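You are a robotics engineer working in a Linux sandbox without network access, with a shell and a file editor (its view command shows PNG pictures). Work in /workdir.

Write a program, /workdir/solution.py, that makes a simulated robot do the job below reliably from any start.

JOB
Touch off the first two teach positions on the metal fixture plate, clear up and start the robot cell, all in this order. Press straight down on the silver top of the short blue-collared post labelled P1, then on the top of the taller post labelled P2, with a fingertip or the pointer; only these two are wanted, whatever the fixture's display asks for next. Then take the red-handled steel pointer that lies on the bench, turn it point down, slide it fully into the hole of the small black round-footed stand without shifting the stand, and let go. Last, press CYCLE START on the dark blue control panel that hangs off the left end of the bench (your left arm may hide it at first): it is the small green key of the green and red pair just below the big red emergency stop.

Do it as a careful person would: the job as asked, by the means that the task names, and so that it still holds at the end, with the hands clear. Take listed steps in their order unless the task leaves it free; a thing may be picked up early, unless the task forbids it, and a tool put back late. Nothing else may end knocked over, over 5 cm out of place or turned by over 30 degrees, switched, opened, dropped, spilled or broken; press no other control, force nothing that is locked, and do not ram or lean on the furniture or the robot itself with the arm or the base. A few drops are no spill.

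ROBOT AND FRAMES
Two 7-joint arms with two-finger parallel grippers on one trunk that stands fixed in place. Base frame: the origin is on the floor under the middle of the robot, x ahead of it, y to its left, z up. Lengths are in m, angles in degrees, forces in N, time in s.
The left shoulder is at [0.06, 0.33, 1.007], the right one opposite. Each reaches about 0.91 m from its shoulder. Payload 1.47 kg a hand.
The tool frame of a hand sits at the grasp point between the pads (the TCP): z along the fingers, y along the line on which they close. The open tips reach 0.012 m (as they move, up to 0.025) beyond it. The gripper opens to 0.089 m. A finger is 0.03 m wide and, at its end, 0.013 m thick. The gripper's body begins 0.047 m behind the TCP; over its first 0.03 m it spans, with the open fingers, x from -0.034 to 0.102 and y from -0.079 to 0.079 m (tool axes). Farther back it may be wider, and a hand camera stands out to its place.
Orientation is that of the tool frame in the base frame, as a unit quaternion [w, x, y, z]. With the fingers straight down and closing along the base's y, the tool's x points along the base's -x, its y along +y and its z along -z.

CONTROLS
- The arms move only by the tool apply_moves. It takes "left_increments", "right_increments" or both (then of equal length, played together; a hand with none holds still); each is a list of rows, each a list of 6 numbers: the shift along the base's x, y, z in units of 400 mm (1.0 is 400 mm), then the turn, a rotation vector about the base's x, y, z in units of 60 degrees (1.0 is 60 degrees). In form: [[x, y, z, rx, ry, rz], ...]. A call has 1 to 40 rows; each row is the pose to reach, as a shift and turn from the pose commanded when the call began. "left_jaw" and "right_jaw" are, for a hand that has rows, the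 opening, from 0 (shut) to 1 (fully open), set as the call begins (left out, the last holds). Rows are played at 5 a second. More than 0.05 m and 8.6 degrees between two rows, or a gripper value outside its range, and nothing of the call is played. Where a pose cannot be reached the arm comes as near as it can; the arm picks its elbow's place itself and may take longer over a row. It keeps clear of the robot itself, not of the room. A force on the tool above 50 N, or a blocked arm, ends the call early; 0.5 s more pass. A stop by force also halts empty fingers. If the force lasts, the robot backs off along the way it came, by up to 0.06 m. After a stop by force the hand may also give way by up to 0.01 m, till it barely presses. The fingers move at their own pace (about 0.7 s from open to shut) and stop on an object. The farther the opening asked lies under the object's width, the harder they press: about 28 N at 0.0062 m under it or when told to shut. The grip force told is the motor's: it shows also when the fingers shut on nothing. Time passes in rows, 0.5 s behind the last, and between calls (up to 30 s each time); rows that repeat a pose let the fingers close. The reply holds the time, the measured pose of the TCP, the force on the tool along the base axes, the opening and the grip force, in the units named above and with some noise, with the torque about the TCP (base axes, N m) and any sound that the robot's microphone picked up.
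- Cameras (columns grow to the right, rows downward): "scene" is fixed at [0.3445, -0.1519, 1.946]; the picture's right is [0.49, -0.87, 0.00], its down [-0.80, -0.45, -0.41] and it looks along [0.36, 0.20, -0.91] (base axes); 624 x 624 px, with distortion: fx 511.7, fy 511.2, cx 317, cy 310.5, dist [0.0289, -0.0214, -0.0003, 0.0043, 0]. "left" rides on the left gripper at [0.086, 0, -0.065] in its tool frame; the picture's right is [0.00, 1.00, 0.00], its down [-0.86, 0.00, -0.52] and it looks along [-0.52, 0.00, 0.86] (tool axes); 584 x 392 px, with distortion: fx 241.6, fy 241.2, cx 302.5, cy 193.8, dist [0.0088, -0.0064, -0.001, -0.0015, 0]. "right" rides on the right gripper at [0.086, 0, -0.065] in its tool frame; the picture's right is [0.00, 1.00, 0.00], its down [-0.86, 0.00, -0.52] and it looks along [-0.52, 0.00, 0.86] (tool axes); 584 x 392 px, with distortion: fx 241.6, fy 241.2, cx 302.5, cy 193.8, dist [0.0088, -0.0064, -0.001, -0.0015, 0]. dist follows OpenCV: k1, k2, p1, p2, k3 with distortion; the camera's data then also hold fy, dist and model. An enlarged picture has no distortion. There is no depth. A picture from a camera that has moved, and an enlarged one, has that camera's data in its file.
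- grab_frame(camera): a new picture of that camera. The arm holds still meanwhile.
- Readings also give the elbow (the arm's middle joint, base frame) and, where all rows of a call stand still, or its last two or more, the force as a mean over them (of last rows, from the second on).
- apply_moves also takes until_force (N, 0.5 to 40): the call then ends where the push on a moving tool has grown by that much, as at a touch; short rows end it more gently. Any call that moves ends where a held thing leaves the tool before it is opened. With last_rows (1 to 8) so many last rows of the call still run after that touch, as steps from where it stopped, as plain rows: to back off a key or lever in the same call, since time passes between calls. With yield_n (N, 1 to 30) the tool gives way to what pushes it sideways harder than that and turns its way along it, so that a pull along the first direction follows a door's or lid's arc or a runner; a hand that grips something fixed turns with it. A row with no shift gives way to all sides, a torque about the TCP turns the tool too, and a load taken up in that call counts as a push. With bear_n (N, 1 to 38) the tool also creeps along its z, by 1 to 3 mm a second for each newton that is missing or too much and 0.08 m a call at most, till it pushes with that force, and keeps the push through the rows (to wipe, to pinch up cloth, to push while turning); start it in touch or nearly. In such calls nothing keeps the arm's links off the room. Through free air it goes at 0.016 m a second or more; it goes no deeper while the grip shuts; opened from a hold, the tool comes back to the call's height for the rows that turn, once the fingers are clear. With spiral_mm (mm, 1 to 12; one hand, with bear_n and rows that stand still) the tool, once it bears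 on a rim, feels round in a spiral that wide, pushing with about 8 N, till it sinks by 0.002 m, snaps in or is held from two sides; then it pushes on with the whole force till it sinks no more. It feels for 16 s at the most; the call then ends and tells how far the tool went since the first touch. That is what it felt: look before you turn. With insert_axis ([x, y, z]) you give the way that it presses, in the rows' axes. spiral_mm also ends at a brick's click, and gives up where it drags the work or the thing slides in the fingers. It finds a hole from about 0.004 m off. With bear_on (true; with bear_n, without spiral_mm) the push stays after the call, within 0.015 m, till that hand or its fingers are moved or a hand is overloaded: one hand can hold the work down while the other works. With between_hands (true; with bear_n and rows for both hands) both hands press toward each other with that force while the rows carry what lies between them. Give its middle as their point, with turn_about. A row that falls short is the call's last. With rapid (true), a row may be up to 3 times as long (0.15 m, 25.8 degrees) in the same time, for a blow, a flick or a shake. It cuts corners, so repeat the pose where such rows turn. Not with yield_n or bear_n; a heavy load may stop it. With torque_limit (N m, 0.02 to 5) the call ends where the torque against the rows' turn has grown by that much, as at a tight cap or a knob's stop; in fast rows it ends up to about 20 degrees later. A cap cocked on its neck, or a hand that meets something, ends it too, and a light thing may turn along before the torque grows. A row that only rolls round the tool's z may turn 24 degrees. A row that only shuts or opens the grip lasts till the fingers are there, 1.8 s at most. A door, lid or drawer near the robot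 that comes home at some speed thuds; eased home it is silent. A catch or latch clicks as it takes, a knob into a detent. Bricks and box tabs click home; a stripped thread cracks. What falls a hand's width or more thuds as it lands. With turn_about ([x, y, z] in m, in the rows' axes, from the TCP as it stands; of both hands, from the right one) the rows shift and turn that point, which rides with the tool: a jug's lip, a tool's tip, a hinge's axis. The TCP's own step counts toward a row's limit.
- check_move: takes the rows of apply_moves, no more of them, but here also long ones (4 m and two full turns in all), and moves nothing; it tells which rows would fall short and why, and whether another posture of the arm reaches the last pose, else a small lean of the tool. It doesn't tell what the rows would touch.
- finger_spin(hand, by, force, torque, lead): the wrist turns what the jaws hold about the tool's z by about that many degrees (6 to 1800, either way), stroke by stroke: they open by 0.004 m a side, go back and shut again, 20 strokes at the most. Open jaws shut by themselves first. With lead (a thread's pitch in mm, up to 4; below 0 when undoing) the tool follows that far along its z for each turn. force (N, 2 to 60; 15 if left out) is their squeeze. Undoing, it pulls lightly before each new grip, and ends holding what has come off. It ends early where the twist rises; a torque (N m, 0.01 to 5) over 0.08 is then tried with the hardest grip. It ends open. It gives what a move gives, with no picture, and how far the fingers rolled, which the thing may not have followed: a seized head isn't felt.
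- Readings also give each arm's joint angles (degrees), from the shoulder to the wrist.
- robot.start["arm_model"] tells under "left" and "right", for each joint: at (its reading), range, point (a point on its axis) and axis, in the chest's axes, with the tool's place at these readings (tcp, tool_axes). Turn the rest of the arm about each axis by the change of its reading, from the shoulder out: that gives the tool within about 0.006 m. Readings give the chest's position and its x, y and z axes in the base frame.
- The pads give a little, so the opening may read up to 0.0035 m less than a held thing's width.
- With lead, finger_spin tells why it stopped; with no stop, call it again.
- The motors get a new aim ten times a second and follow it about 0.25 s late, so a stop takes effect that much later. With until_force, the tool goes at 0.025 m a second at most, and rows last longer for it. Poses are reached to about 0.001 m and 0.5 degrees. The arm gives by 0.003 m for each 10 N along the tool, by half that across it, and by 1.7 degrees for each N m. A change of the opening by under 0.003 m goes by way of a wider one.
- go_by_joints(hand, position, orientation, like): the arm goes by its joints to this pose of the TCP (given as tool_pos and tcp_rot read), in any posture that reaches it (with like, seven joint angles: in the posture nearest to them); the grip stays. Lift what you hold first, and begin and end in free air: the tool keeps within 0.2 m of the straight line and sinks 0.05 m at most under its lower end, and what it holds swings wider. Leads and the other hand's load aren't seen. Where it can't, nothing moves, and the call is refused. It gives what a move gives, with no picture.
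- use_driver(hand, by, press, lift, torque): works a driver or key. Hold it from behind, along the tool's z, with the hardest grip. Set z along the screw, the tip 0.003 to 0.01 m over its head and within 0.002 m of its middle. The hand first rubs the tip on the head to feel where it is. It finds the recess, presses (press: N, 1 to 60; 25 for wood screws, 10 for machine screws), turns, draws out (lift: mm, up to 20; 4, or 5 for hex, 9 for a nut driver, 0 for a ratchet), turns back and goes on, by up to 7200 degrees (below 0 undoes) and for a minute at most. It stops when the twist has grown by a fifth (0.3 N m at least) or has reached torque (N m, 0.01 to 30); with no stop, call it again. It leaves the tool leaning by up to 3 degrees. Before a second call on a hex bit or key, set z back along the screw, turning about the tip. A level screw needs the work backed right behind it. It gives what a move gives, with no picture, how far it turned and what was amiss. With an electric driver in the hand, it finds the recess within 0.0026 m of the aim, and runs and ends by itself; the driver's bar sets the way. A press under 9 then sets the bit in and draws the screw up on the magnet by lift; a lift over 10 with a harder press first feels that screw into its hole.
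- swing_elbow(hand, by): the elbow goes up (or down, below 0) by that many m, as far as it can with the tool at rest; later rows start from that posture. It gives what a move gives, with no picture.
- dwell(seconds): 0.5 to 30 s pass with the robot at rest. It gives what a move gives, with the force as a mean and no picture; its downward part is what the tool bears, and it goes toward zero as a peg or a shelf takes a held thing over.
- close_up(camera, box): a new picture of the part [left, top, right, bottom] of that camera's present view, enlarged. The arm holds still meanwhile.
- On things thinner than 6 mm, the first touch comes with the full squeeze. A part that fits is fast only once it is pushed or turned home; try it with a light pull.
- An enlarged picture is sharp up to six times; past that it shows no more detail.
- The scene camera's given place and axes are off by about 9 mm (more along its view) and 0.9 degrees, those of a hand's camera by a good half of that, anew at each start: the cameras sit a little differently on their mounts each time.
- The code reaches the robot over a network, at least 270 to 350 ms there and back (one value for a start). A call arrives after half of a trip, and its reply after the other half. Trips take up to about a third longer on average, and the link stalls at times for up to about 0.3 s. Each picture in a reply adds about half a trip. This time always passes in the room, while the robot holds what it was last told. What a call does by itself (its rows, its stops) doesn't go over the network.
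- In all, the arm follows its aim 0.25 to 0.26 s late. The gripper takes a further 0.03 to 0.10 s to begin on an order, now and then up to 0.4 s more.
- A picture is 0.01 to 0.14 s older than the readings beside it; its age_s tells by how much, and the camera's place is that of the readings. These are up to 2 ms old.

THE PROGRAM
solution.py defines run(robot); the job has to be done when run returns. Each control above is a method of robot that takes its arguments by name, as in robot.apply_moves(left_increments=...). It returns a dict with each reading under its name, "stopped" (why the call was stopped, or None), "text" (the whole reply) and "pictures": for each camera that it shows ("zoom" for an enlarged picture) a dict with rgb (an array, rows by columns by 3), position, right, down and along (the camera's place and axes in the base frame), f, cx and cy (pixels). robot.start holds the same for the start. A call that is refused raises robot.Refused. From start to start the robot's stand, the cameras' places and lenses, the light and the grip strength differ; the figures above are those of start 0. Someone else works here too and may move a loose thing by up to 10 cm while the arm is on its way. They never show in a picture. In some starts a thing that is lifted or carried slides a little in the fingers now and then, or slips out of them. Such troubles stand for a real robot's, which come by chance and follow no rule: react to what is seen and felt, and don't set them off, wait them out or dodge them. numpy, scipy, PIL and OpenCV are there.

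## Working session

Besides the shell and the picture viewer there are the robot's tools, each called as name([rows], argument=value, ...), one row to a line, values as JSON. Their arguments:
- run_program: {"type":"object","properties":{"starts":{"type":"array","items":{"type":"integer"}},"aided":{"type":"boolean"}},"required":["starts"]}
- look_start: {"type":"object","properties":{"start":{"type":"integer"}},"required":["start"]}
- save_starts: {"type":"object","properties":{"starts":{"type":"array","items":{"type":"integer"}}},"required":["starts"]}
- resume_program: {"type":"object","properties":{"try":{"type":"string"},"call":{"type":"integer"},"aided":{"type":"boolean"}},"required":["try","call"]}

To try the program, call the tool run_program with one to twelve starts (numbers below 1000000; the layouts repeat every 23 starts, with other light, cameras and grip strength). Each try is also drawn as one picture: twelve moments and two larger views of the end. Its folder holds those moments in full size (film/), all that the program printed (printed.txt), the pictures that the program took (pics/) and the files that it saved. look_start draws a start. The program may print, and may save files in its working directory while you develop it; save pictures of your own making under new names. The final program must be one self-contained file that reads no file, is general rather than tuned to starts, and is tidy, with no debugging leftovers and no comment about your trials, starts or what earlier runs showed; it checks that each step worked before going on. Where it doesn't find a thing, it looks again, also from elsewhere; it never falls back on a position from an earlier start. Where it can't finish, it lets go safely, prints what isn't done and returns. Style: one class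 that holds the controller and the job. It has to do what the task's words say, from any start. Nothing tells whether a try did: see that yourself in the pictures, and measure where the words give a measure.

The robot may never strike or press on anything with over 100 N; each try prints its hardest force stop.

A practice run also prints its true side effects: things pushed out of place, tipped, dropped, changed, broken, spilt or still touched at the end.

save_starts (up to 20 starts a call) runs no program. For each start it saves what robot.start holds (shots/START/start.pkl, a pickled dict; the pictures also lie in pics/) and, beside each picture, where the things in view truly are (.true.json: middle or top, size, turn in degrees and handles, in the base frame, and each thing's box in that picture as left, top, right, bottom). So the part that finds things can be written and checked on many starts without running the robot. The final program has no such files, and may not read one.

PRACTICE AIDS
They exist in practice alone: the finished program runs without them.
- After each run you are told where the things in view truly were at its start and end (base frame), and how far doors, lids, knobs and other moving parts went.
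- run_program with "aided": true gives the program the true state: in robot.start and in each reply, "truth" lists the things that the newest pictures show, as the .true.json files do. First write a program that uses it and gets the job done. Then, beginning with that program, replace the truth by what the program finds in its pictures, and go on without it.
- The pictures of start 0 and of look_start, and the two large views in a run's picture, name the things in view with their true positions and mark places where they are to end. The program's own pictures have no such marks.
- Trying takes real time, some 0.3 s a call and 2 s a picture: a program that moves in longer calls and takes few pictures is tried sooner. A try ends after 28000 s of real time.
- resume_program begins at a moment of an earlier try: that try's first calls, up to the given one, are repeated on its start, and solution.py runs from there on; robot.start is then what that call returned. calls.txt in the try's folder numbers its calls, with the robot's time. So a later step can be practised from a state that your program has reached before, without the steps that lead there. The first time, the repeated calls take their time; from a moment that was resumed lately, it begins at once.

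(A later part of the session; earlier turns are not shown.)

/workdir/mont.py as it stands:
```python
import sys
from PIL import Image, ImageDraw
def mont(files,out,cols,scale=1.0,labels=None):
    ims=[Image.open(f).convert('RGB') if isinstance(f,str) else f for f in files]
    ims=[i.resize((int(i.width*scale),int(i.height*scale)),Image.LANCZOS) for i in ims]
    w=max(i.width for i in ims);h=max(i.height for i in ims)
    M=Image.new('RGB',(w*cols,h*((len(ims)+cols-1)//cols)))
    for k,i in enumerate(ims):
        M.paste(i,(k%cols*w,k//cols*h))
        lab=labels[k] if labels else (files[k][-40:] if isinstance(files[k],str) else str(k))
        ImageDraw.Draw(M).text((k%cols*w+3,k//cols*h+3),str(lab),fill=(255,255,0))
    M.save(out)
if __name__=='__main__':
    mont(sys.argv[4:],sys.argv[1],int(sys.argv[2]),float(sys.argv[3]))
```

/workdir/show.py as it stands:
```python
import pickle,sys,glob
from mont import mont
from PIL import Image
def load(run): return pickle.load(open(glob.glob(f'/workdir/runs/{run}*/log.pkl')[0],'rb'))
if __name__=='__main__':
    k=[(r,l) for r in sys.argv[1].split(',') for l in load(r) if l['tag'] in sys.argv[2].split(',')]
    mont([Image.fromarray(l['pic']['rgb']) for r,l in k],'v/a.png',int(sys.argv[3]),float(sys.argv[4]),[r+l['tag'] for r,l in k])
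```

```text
truly, at the end (base frame, m): touch pad one middle [0.595, -0.24, 0.921], slid to -0.0 (shut 0.0, open 0.005); touch pad two middle [0.735, -0.25, 1.021], slid to -0.0 (shut 0.0, open 0.005); teach pointer middle [0.47, -0.301, 0.859], turned 148.0 degrees; pointer stand top [0.6, -0.1, 0.854], turned -90.0 degrees; cycle start key middle [0.83, 0.274, 1.118], slid to -0.0 (shut 0.0, open 0.002); control emergency stop middle [0.795, 0.27, 1.192], slid to 0.0 (shut 0.0, open 0.006); setup key ring middle [0.834, 0.372, 1.089], turned to 0.0 degrees (shut 0.0, open 360.0); black spare setup key middle [0.834, 0.372, 1.07], turned to -0.0 degrees (shut 0.0, open 80.0); setup key middle [0.849, 0.365, 1.1], turned -116.0 degrees; cycle stop key middle [0.818, 0.249, 1.118], slid to -0.0 (shut 0.0, open 0.002); setup key switch middle [0.861, 0.359, 1.1], turned to -0.0 degrees (shut 0.0, open 90.0); alarm off button middle [0.838, 0.299, 1.04], slid to -0.0 (shut 0.0, open 0.004); count zero key middle [0.858, 0.331, 1.15], slid to -0.0 (shut 0.0, open 0.002); lower out button middle [0.853, 0.33, 1.04], slid to -0.0 (shut 0.0, open 0.004); reset key middle [0.855, 0.325, 1.195], slid to -0.0 (shut 0.0, open 0.002); feed stop key middle [0.87, 0.356, 1.15], slid to -0.0 (shut 0.0, open 0.002)
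truly, parts that move: touch pad one slides from 0 (shut) to 5 (open) mm: -0 at the start, -0 to 4 on the way, -0 at the end; touch pad two slides from 0 (shut) to 5 (open) mm: -0 at the start, -0 to 4.4 on the way, -0 at the end; cycle start key slides from 0 (shut) to 2 (open) mm: -0 at the start, -0 to 1.2 on the way, -0 at the end; fixture key switch turns from 0 (shut) to 90 (open) degrees: 90 at the start, 89.5 to 90 on the way, 89.6 at the end; plain spare fixture key turns from 0 (shut) to 80 (open) degrees: 0 at the start, -0.4 to 1 on the way, 1 at the end; touch pad three slides from 0 (shut) to 5 (open) mm: -0 at the start, -0 to -0 on the way, -0 at the end; control emergency stop slides from 0 (shut) to 6 (open) mm: 0 at the start, 0 to 0 on the way, 0 at the end; del key slides from 0 (shut) to 2 (open) mm: -0 at the start, -0 to -0 on the way, -0 at the end
 w 0.0439 [75.2, 49.7, -51.0, 54.4, -14.5, 59.7, -84.4]
mv  right 150.8 [0.5933 0.1668 1.1354] err [-190.6 -320.8  -67.5] [ 17.28 -14.58  -3.84] F [0.1, -0.2, -0.6] w 0.0439 [80.1, 48.7, -51.0, 51.9, -16.0, 66.5, -82.4]
  PTR after 150.8 [0.47, -0.301, 0.859] 148.0 90 rel [ -26.2 -529.6  171.2]
mv  right 153.0 [0.5587 0.1867 1.1748] err [-190.6 -320.9  -68.1] [ 17.36 -14.5   -3.95] F [0.2, 1.2, -0.5] w 0.0439 [77.2, 52.0, -49.4, 36.1, -14.3, 78.1, -85.0]
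STAND {'name': 'pointer stand', 'centre': [0.6, -0.1, 0.88], 'size': [0.06, 0.06, 0.06], 'yaw': -90.0, 'tilt': 0, 'foot_top_z': [0.85, 0.91]}
  PTR end 153.0 [0.47, -0.301, 0.859] 148.0 90 rel [ -21.3 -542.   226.3]
mv  right 161.3 [ 0.2598 -0.5717  1.0843] err [-190.2 -321.7  -65.7] [ 17.32 -14.59  -3.94] F [0.0, 0.1, 0.3] w 0.0439 [2.5, -110.1, -47.4, 162.0, -58.3, 65.2, -148.6]
mv  left 164.0 [0.5509 0.3292 1.1498] err [ 0.9 -0.8 -0.2] [-0.16  0.32  0.  ] F [-0.6, -0.7, -0.7] w 0.0 [12.1, -14.9, -10.2, 157.9, 2.9, -53.0, -4.1]
mv  left 165.8 [0.5499 0.4191 1.1486] err [-0.1 -0.9 -1.4] [-0.06  0.17  0.13] F [0.5, -0.2, 0.2] w 0.0 [5.3, -1.3, -41.3, 141.7, -58.2, -65.8, 32.2]
mv  left 168.7 [0.5499 0.2784 1.1498] err [-0.1 -1.6 -0.2] [-0.08 -0.08 -0.27] F [-0.6, 0.5, -0.3] w 0.0 [15.9, -14.0, -7.5, 157.5, 4.3, -53.9, -4.2]
mv  left 172.4 [0.7105 0.3987 1.0876] err [-0.1 -0.5 -0.4] [ 0.04  0.14 -0.06] F [0.7, -0.5, 0.3] w 0.0 [-11.2, 44.6, -25.1, 85.4, -62.0, -80.5, 14.2]
mv  left 176.3 [0.6629 0.2999 1.0877] err [ 0.6 -0.5 -0.3] [-0.19  0.02 -0.19] F [-0.8, 0.7, -0.8] w 0.0 [2.5, 15.8, -6.8, 135.4, -16.1, -62.5, 49.7]
mv  left 179.3 [0.7476 0.3133 1.0976] err [ 0.5 -1.2 -0.4] [-0.1   0.27 -0.17] F [-0.6, -0.8, 0.1] w 0.0 [-4.9, 34.1, -13.2, 100.8, -49.0, -61.7, 38.5]
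mv  left 181.4 [0.7932 0.2918 1.1197] err [ 0.6 -0.5  1.7] [-0.1   0.27 -0.17] F [0.0, 0.2, 0.1] w 0.0 [-3.5, 39.4, -12.8, 86.7, -50.7, -54.7, 45.8]
  >> heard: click, click, click
  >> stopped in row 13 (left hand): the force on the tool changed by as much as was asked; the commanded pose now l
mv key left 184.8 [0.8079 0.2851 1.1185] err [0.1 0.2 0.5] [-0.2   0.21 -0.07] F [-16.0, 7.9, 0.2] w 0.0 [-3.7, 42.1, -11.8, 82.0, -51.1, -52.6, 47.1]
mv  left 186.1 [0.7887 0.2936 1.1188] err [ 0.6 -0.9  0.8] [-0.18  0.29 -0.09] F [0.6, -0.3, -0.4] w 0.0 [-3.8, 38.7, -12.6, 88.1, -50.6, -55.1, 45.0]
mv  left 188.6 [0.6021 0.3816 1.1182] err [-1.3 -3.2  0.2] [-0.18  0.29 -0.09] F [0.6, -0.4, -0.2] w 0.0 [-11.1, 14.9, -20.7, 127.9, -60.6, -73.9, 35.7]

start 9: the program ran to its end; ended at 134 s after 80 calls; force stops 0; side effects: none; picture: runs/007_start9/film.png
truly, at the start (base frame, m): touch pad one middle [0.645, -0.24, 0.921], slid to -0.0 (shut 0.0, open 0.005); touch pad two middle [0.785, -0.25, 1.021], slid to -0.0 (shut 0.0, open 0.005); teach pointer middle [0.48, -0.243, 0.859], turned 0.0 degrees; pointer stand top [0.65, -0.1, 0.854], turned -90.0 degrees; cycle start key middle [0.88, 0.274, 1.118], slid to -0.0 (shut 0.0, open 0.002); fixture key middle [0.587, -0.34, 0.941], turned -3.0 degrees; fixture key switch middle [0.601, -0.34, 0.941], turned to 90.0 degrees (shut 0.0, open 90.0); plain spare fixture key middle [0.571, -0.339, 0.909], turned to 0.0 degrees (shut 0.0, open 80.0)
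truly, at the end (base frame, m): touch pad one middle [0.645, -0.24, 0.921], slid to -0.0 (shut 0.0, open 0.005); touch pad two middle [0.785, -0.25, 1.021], slid to -0.0 (shut 0.0, open 0.005); teach pointer middle [0.5, -0.182, 0.859], turned -150.0 degrees; pointer stand top [0.65, -0.1, 0.854], turned -90.0 degrees; cycle start key middle [0.88, 0.274, 1.118], slid to -0.0 (shut 0.0, open 0.002); setup key ring middle [0.884, 0.372, 1.089], turned to 0.0 degrees (shut 0.0, open 360.0); control emergency stop middle [0.845, 0.27, 1.192], slid to 0.0 (shut 0.0, open 0.006); black spare setup key middle [0.884, 0.372, 1.07], turned to -0.0 degrees (shut 0.0, open 80.0); setup key middle [0.899, 0.365, 1.1], turned -116.0 degrees; cycle stop key middle [0.868, 0.249, 1.118], slid to -0.0 (shut 0.0, open 0.002); setup key switch middle [0.911, 0.359, 1.1], turned to -0.0 degrees (shut 0.0, open 90.0); alarm off button middle [0.888, 0.299, 1.04], slid to -0.0 (shut 0.0, open 0.004); count zero key middle [0.908, 0.331, 1.15], slid to -0.0 (shut 0.0, open 0.002); fixture key middle [0.587, -0.34, 0.941], turned -3.0 degrees; lower out button middle [0.903, 0.33, 1.04], slid to -0.0 (shut 0.0, open 0.004); fixture key ring middle [0.571, -0.34, 0.93], turned to 88.7 degrees (shut 0.0, open 360.0)
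truly, parts that move: touch pad one slides from 0 (shut) to 5 (open) mm: -0 at the start, -0 to 3.8 on the way, -0 at the end; touch pad two slides from 0 (shut) to 5 (open) mm: -0 at the start, -0 to 3.9 on the way, -0 at the end; cycle start key slides from 0 (shut) to 2 (open) mm: -0 at the start, -0 to 1.1 on the way, -0 at the end; fixture key switch turns from 0 (shut) to 90 (open) degrees: 90 at the start, 90 to 90 on the way, 90 at the end; plain spare fixture key turns from 0 (shut) to 80 (open) degrees: 0 at the start, 0 to 0 on the way, 0 at the end; control emergency stop slides from 0 (shut) to 6 (open) mm: 0 at the start, 0 to 0 on the way, 0 at the end; cycle stop key slides from 0 (shut) to 2 (open) mm: -0 at the start, -0 to -0 on the way, -0 at the end; setup key ring turns from 0 (shut) to 360 (open) degrees: 0 at the start, 0 to 0 on the way, 0 at the end
.7 -0.4] [-0.01 -0.34  0.02] F [0.7, 0.3, -1.7] w 0.0179 [80.5, -24.6, -78.8, 135.0, 20.1, 52.5, -103.9]
  PTR lift 97.2 [0.463, -0.186, 0.909] 4.0 90 rel [12.5 -0.3 38.5]
  >> heard: thud
  >> stopped in row 23 (right hand): the held thing left the tool; the commanded pose is now the measured one
mv  right 103.2 [ 0.466  -0.1776  0.988 ] err [ 0.6  1.3 -0.9] [ 1.84  0.78 -0.74] F [0.0, -0.9, 0.9] w 0.0 [56.4, -20.1, -21.3, 139.5, -50.3, 53.7, -74.8]
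  PTR turned 103.2 [0.5, -0.182, 0.859] -150.0 90 rel [ 50.    1.8 123.8]
  PTR  103.2 [0.5, -0.182, 0.859] -150.0 90 rel [ 50.    1.8 123.8]
LOST
  PTR end 103.2 [0.5, -0.182, 0.859] -150.0 90 rel [ 50.    1.8 123.8]
mv  right 106.6 [ 0.4503 -0.2493  1.1502] err [0.3 0.7 0.2] [ 2.    1.17 -0.99] F [0.1, 0.3, 0.1] w 0.0 [53.7, -38.2, -14.2, 133.5, -56.7, 73.5, -95.2]
mv  left 109.3 [0.549  0.329  1.1503] err [-1.  -1.   0.3] [ 0.41  0.16 -0.24] F [0.7, -0.9, 0.3] w 0.0 [11.2, -15.1, -9.6, 158.2, 2.0, -53.3, -4.0]
mv  left 111.2 [0.55   0.4207 1.1507] err [0.  0.7 0.7] [ 0.19  0.22 -0.12] F [1.2, -0.8, 0.2] w 0.0 [4.9, -1.3, -41.4, 141.0, -59.2, -65.6, 32.8]
mv  left 114.0 [0.5493 0.2792 1.1492] err [-0.7 -0.8 -0.8] [ 0.26  0.31 -0.27] F [0.0, 0.4, -0.3] w 0.0 [15.4, -14.4, -7.1, 157.7, 4.2, -53.3, -4.5]
mv  left 117.8 [0.7591 0.3974 1.0881] err [-1.5 -1.8  0.1] [ 0.32  0.08 -0.15] F [1.1, 0.0, 0.5] w 0.0 [-14.3, 53.9, -22.1, 65.9, -62.7, -74.7, 22.6]
mv  left 121.8 [0.7118 0.2987 1.0873] err [-0.5 -1.7 -0.7] [-0.1   0.14 -0.32] F [0.5, 0.9, -0.7] w 0.0 [0.2, 22.5, -4.2, 124.5, -16.4, -58.2, 50.5]
mv  left 124.8 [0.7959 0.3145 1.0971] err [-1.2 -0.  -0.9] [-0.12  0.19  0.01] F [0.0, -0.4, 0.3] w 0.0 [-7.8, 42.6, -9.8, 85.1, -51.8, -56.3, 44.0]
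mv  left 127.1 [0.8403 0.2926 1.1182] err [-2.3  0.3  0.2] [-0.12  0.19  0.01] F [-0.3, 0.2, -0.2] w 0.0 [-8.2, 49.9, -7.0, 66.7, -57.5, -47.7, 53.5]
  >> heard: click, click, click
  >> stopped in row 13 (left hand): the force on the tool changed by as much as was asked; the commanded pose now l
mv key left 130.6 [0.8582 0.2863 1.1199] err [0.6 1.3 1.9] [-0.08  0.02  0.09] F [-15.2, 9.3, 0.2] w 0.0 [-8.8, 55.0, -5.6, 56.3, -61.8, -44.2, 59.0]
  >> heard: click, click, click
mv  left 131.8 [0.8383 0.2934 1.1182] err [ 0.2 -1.1  0.2] [-0.04  0.18 -0.07] F [0.0, -0.8, 0.2] w 0.0 [-8.4, 49.4, -6.7, 67.7, -57.5, -47.9, 53.0]
mv  left 134.3 [0.6535 0.3837 1.1178] err [ 0.1 -1.1 -0.2] [-0.12  0.19  0.01] F [0.4, -0.6, -0.9] w 0.0 [-14.8, 21.8, -14.3, 116.7, -59.1, -70.1, 38.5]
```

```bash
cd /workdir; for s in 2 7 8 9; do echo == $s; grep -n 'PTR\|>>\|MOVED' runs/007_start$s/printed.txt | sed -n '7,40p' | cut -c1-130 | grep -v 'stopped in row [0-9]* (.* hand): the force on the tool changed\|heard: click$' | head -19; done
```

```text
== 2
27:  PTR benchA 66.2 [0.43, -0.243, 0.859] 0.0 90 rel [-159.1   40.3  279.8]
29:  PTR benchB 70.5 [0.43, -0.243, 0.859] 0.0 90 rel [-157.2  -27.6  238. ]
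31:  PTR pre 74.6 [0.43, -0.243, 0.859] 0.0 90 rel [-65.7  -1.6 125.6]
33:  PTR pre2 77.8 [0.483, -0.184, 0.859] -9.0 90 rel [ 33.9  52.1 104.5]
35:  PTR pre 80.4 [0.483, -0.184, 0.859] -9.0 90 rel [-66.7  -1.5 125.2]
37:  PTR pre2 83.6 [0.483, -0.184, 0.859] -9.0 90 rel [-9.9 -0.7 66.3]
43:  PTR held 92.0 [0.484, -0.184, 0.859] -9.0 90 rel [12.9  0.  39.2]
45:  PTR lift 94.3 [0.484, -0.184, 0.908] -9.0 90 rel [13.  -0.2 40. ]
47:  PTR turned 101.5 [0.497, -0.178, 0.965] -5.0 0 rel [12.7  0.2 39.5]
48:  PTR  101.5 [0.497, -0.178, 0.965] -5.0 0 rel [12.7  0.2 39.5]
50:  PTR near 104.6 [0.548, -0.07, 0.987] -5.0 0 rel [13.4 -0.9 39.4]
53:  PTR hover 110.0 [0.6, -0.098, 0.995] -5.0 0 rel [12.9  0.1 39.5]
56:  PTR in 119.2 [0.601, -0.101, 0.938] -5.0 0 rel [13.6  0.1 39.5]
59:  PTR seated 122.2 [0.602, -0.101, 0.926] -5.0 0 rel [13.3  0.3 39.9]
62:  PTR after 126.4 [0.598, -0.097, 0.926] -5.0 4 rel [-6.8  2.  94.2]
65:  PTR end 128.6 [0.598, -0.097, 0.926] -5.0 4 rel [ -0.6  -0.1 149.8]
74:  >> heard: click, click
== 7
27:  PTR benchA 65.8 [0.43, -0.292, 0.859] 0.0 90 rel [-157.1   90.9  277.2]
29:  PTR benchB 70.3 [0.43, -0.292, 0.859] 0.0 90 rel [-199.3   -1.9  237.5]
31:  PTR pre 74.4 [0.43, -0.292, 0.859] 0.0 90 rel [-64.7   3.1 123.2]
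33:  PTR pre2 77.7 [0.49, -0.315, 0.859] 165.0 90 rel [-26.7  61.1  50.9]
35:  PTR pre 80.3 [0.49, -0.315, 0.859] 165.0 90 rel [-65.6   1.  123.2]
37:  PTR pre2 87.4 [0.49, -0.315, 0.859] 165.0 90 rel [-20.   -8.1  67.7]
43:  PTR held 96.5 [0.483, -0.311, 0.859] 148.0 89 rel [ 7.   0.2 35.4]
45:  PTR lift 98.9 [0.481, -0.313, 0.907] 148.0 89 rel [ 7.3 -0.5 35.9]
47:  PTR turned 107.1 [0.522, -0.242, 0.971] 66.0 163 rel [ 7.6  0.4 35.9]
48:  PTR  107.1 [0.522, -0.242, 0.971] 66.0 163 rel [ 7.6  0.4 35.9]
50:  PTR near 110.1 [0.547, -0.127, 0.988] 66.0 163 rel [ 7.3  0.3 35.8]
53:  PTR hover 115.5 [0.599, -0.156, 0.996] 66.0 163 rel [ 7.1 -0.1 35.2]
55:MOVED pointer stand [0.6, -0.15, 0.88] [0.596, -0.155, 0.88] 125.0
57:  PTR in 125.0 [0.603, -0.158, 0.958] 64.0 157 rel [-11.9   0.8  28.1]
58:MOVED pointer stand [0.596, -0.155, 0.88] [0.596, -0.156, 0.88] 128.1
59:  >> heard: thud
60:  >> stopped in row 9 (right hand): the held thing left the tool; the commanded pose is now the measured one
62:  PTR seated 128.1 [0.684, -0.254, 0.875] -6.0 90 rel [-47.  -59.6 153.2]
65:  PTR after 132.7 [0.684, -0.254, 0.875] -6.0 90 rel [-71.  -68.1 211.5]
== 8
27:  PTR benchA 66.6 [0.43, -0.243, 0.859] 0.0 90 rel [-157.8   42.4  278.6]
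29:  PTR benchB 71.0 [0.43, -0.243, 0.859] 0.0 90 rel [-157.5  -26.5  238.8]
31:  PTR pre 75.2 [0.43, -0.243, 0.859] 0.0 90 rel [-66.2  -0.1 125.6]
33:  PTR pre2 78.5 [0.496, -0.305, 0.859] 171.0 90 rel [-56.5  67.1  27.5]
35:  PTR pre 81.1 [0.496, -0.305, 0.859] 171.0 90 rel [-67.    0.6 125.9]
36:  >> stopped in row 22 (right hand): the force on the tool passed its limit at 61 N (the readings are from after th
38:  PTR pre2 87.3 [0.496, -0.305, 0.859] 171.0 90 rel [-51.4   1.2  69.4]
39:  >> stopped in row 4 (right hand): the force on the tool passed its limit at 52 N (the readings are from after the
45:  PTR held 95.0 [0.496, -0.305, 0.859] 171.0 90 rel [-52.9   7.4  62.5]
48:  PTR pre 98.1 [0.496, -0.305, 0.859] 171.0 90 rel [-64.1   7.7  78.1]
50:  PTR pre2 101.6 [0.496, -0.305, 0.859] 171.0 90 rel [ 26.6 -25.4  48.7]
51:  >> stopped in row 5 (right hand): the force on the tool passed its limit at 66 N (the readings are from after the
57:  PTR held 108.8 [0.47, -0.301, 0.859] 145.0 88 rel [36.  -0.1 56. ]
60:  PTR lift 113.0 [0.47, -0.301, 0.859] 148.0 90 rel [ 7.   3.8 95.1]
62:  PTR turned 121.4 [0.47, -0.301, 0.859] 148.0 90 rel [  53.8 -147.3   80.2]
63:  PTR  121.4 [0.47, -0.301, 0.859] 148.0 90 rel [  53.8 -147.3   80.2]
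65:  PTR near 127.4 [0.47, -0.301, 0.859] 148.0 90 rel [  25.8 -431.5  153.6]
68:  PTR hover 134.1 [0.47, -0.301, 0.859] 148.0 90 rel [  43.8 -548.7  147.9]
71:  PTR in 142.3 [0.47, -0.301, 0.859] 148.0 90 rel [  11.4 -533.6  124.3]
== 9
27:  PTR benchA 68.1 [0.48, -0.243, 0.859] 0.0 90 rel [-117.4   42.9  307. ]
29:  PTR benchB 72.8 [0.48, -0.243, 0.859] 0.0 90 rel [-135.9   12.   258.6]
31:  PTR pre 77.0 [0.48, -0.243, 0.859] 0.0 90 rel [-65.3   0.3 123.3]
33:  PTR pre2 80.4 [0.463, -0.186, 0.859] 4.0 90 rel [ 32.4 -17.3 102.9]
35:  PTR pre 83.0 [0.463, -0.186, 0.859] 4.0 90 rel [-67.5  -1.8 124.4]
37:  PTR pre2 86.5 [0.463, -0.186, 0.859] 4.0 90 rel [-10.6  -0.5  65.7]
43:  PTR held 94.7 [0.463, -0.186, 0.859] 4.0 90 rel [12.4  0.  38.5]
45:  PTR lift 97.2 [0.463, -0.186, 0.909] 4.0 90 rel [12.5 -0.3 38.5]
46:  >> heard: thud
47:  >> stopped in row 23 (right hand): the held thing left the tool; the commanded pose is now the measured one
49:  PTR turned 103.2 [0.5, -0.182, 0.859] -150.0 90 rel [ 50.    1.8 123.8]
50:  PTR  103.2 [0.5, -0.182, 0.859] -150.0 90 rel [ 50.    1.8 123.8]
52:  PTR end 103.2 [0.5, -0.182, 0.859] -150.0 90 rel [ 50.    1.8 123.8]
61:  >> heard: click, click, click
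64:  >> heard: click, click, click
```

```bash
cd /workdir; python3 show.py 007_start3,007_start4,007_start8 surveyA,read_two,cal0_two,cal2_one,benchA 5 0.62
```

```text
(no output)
```

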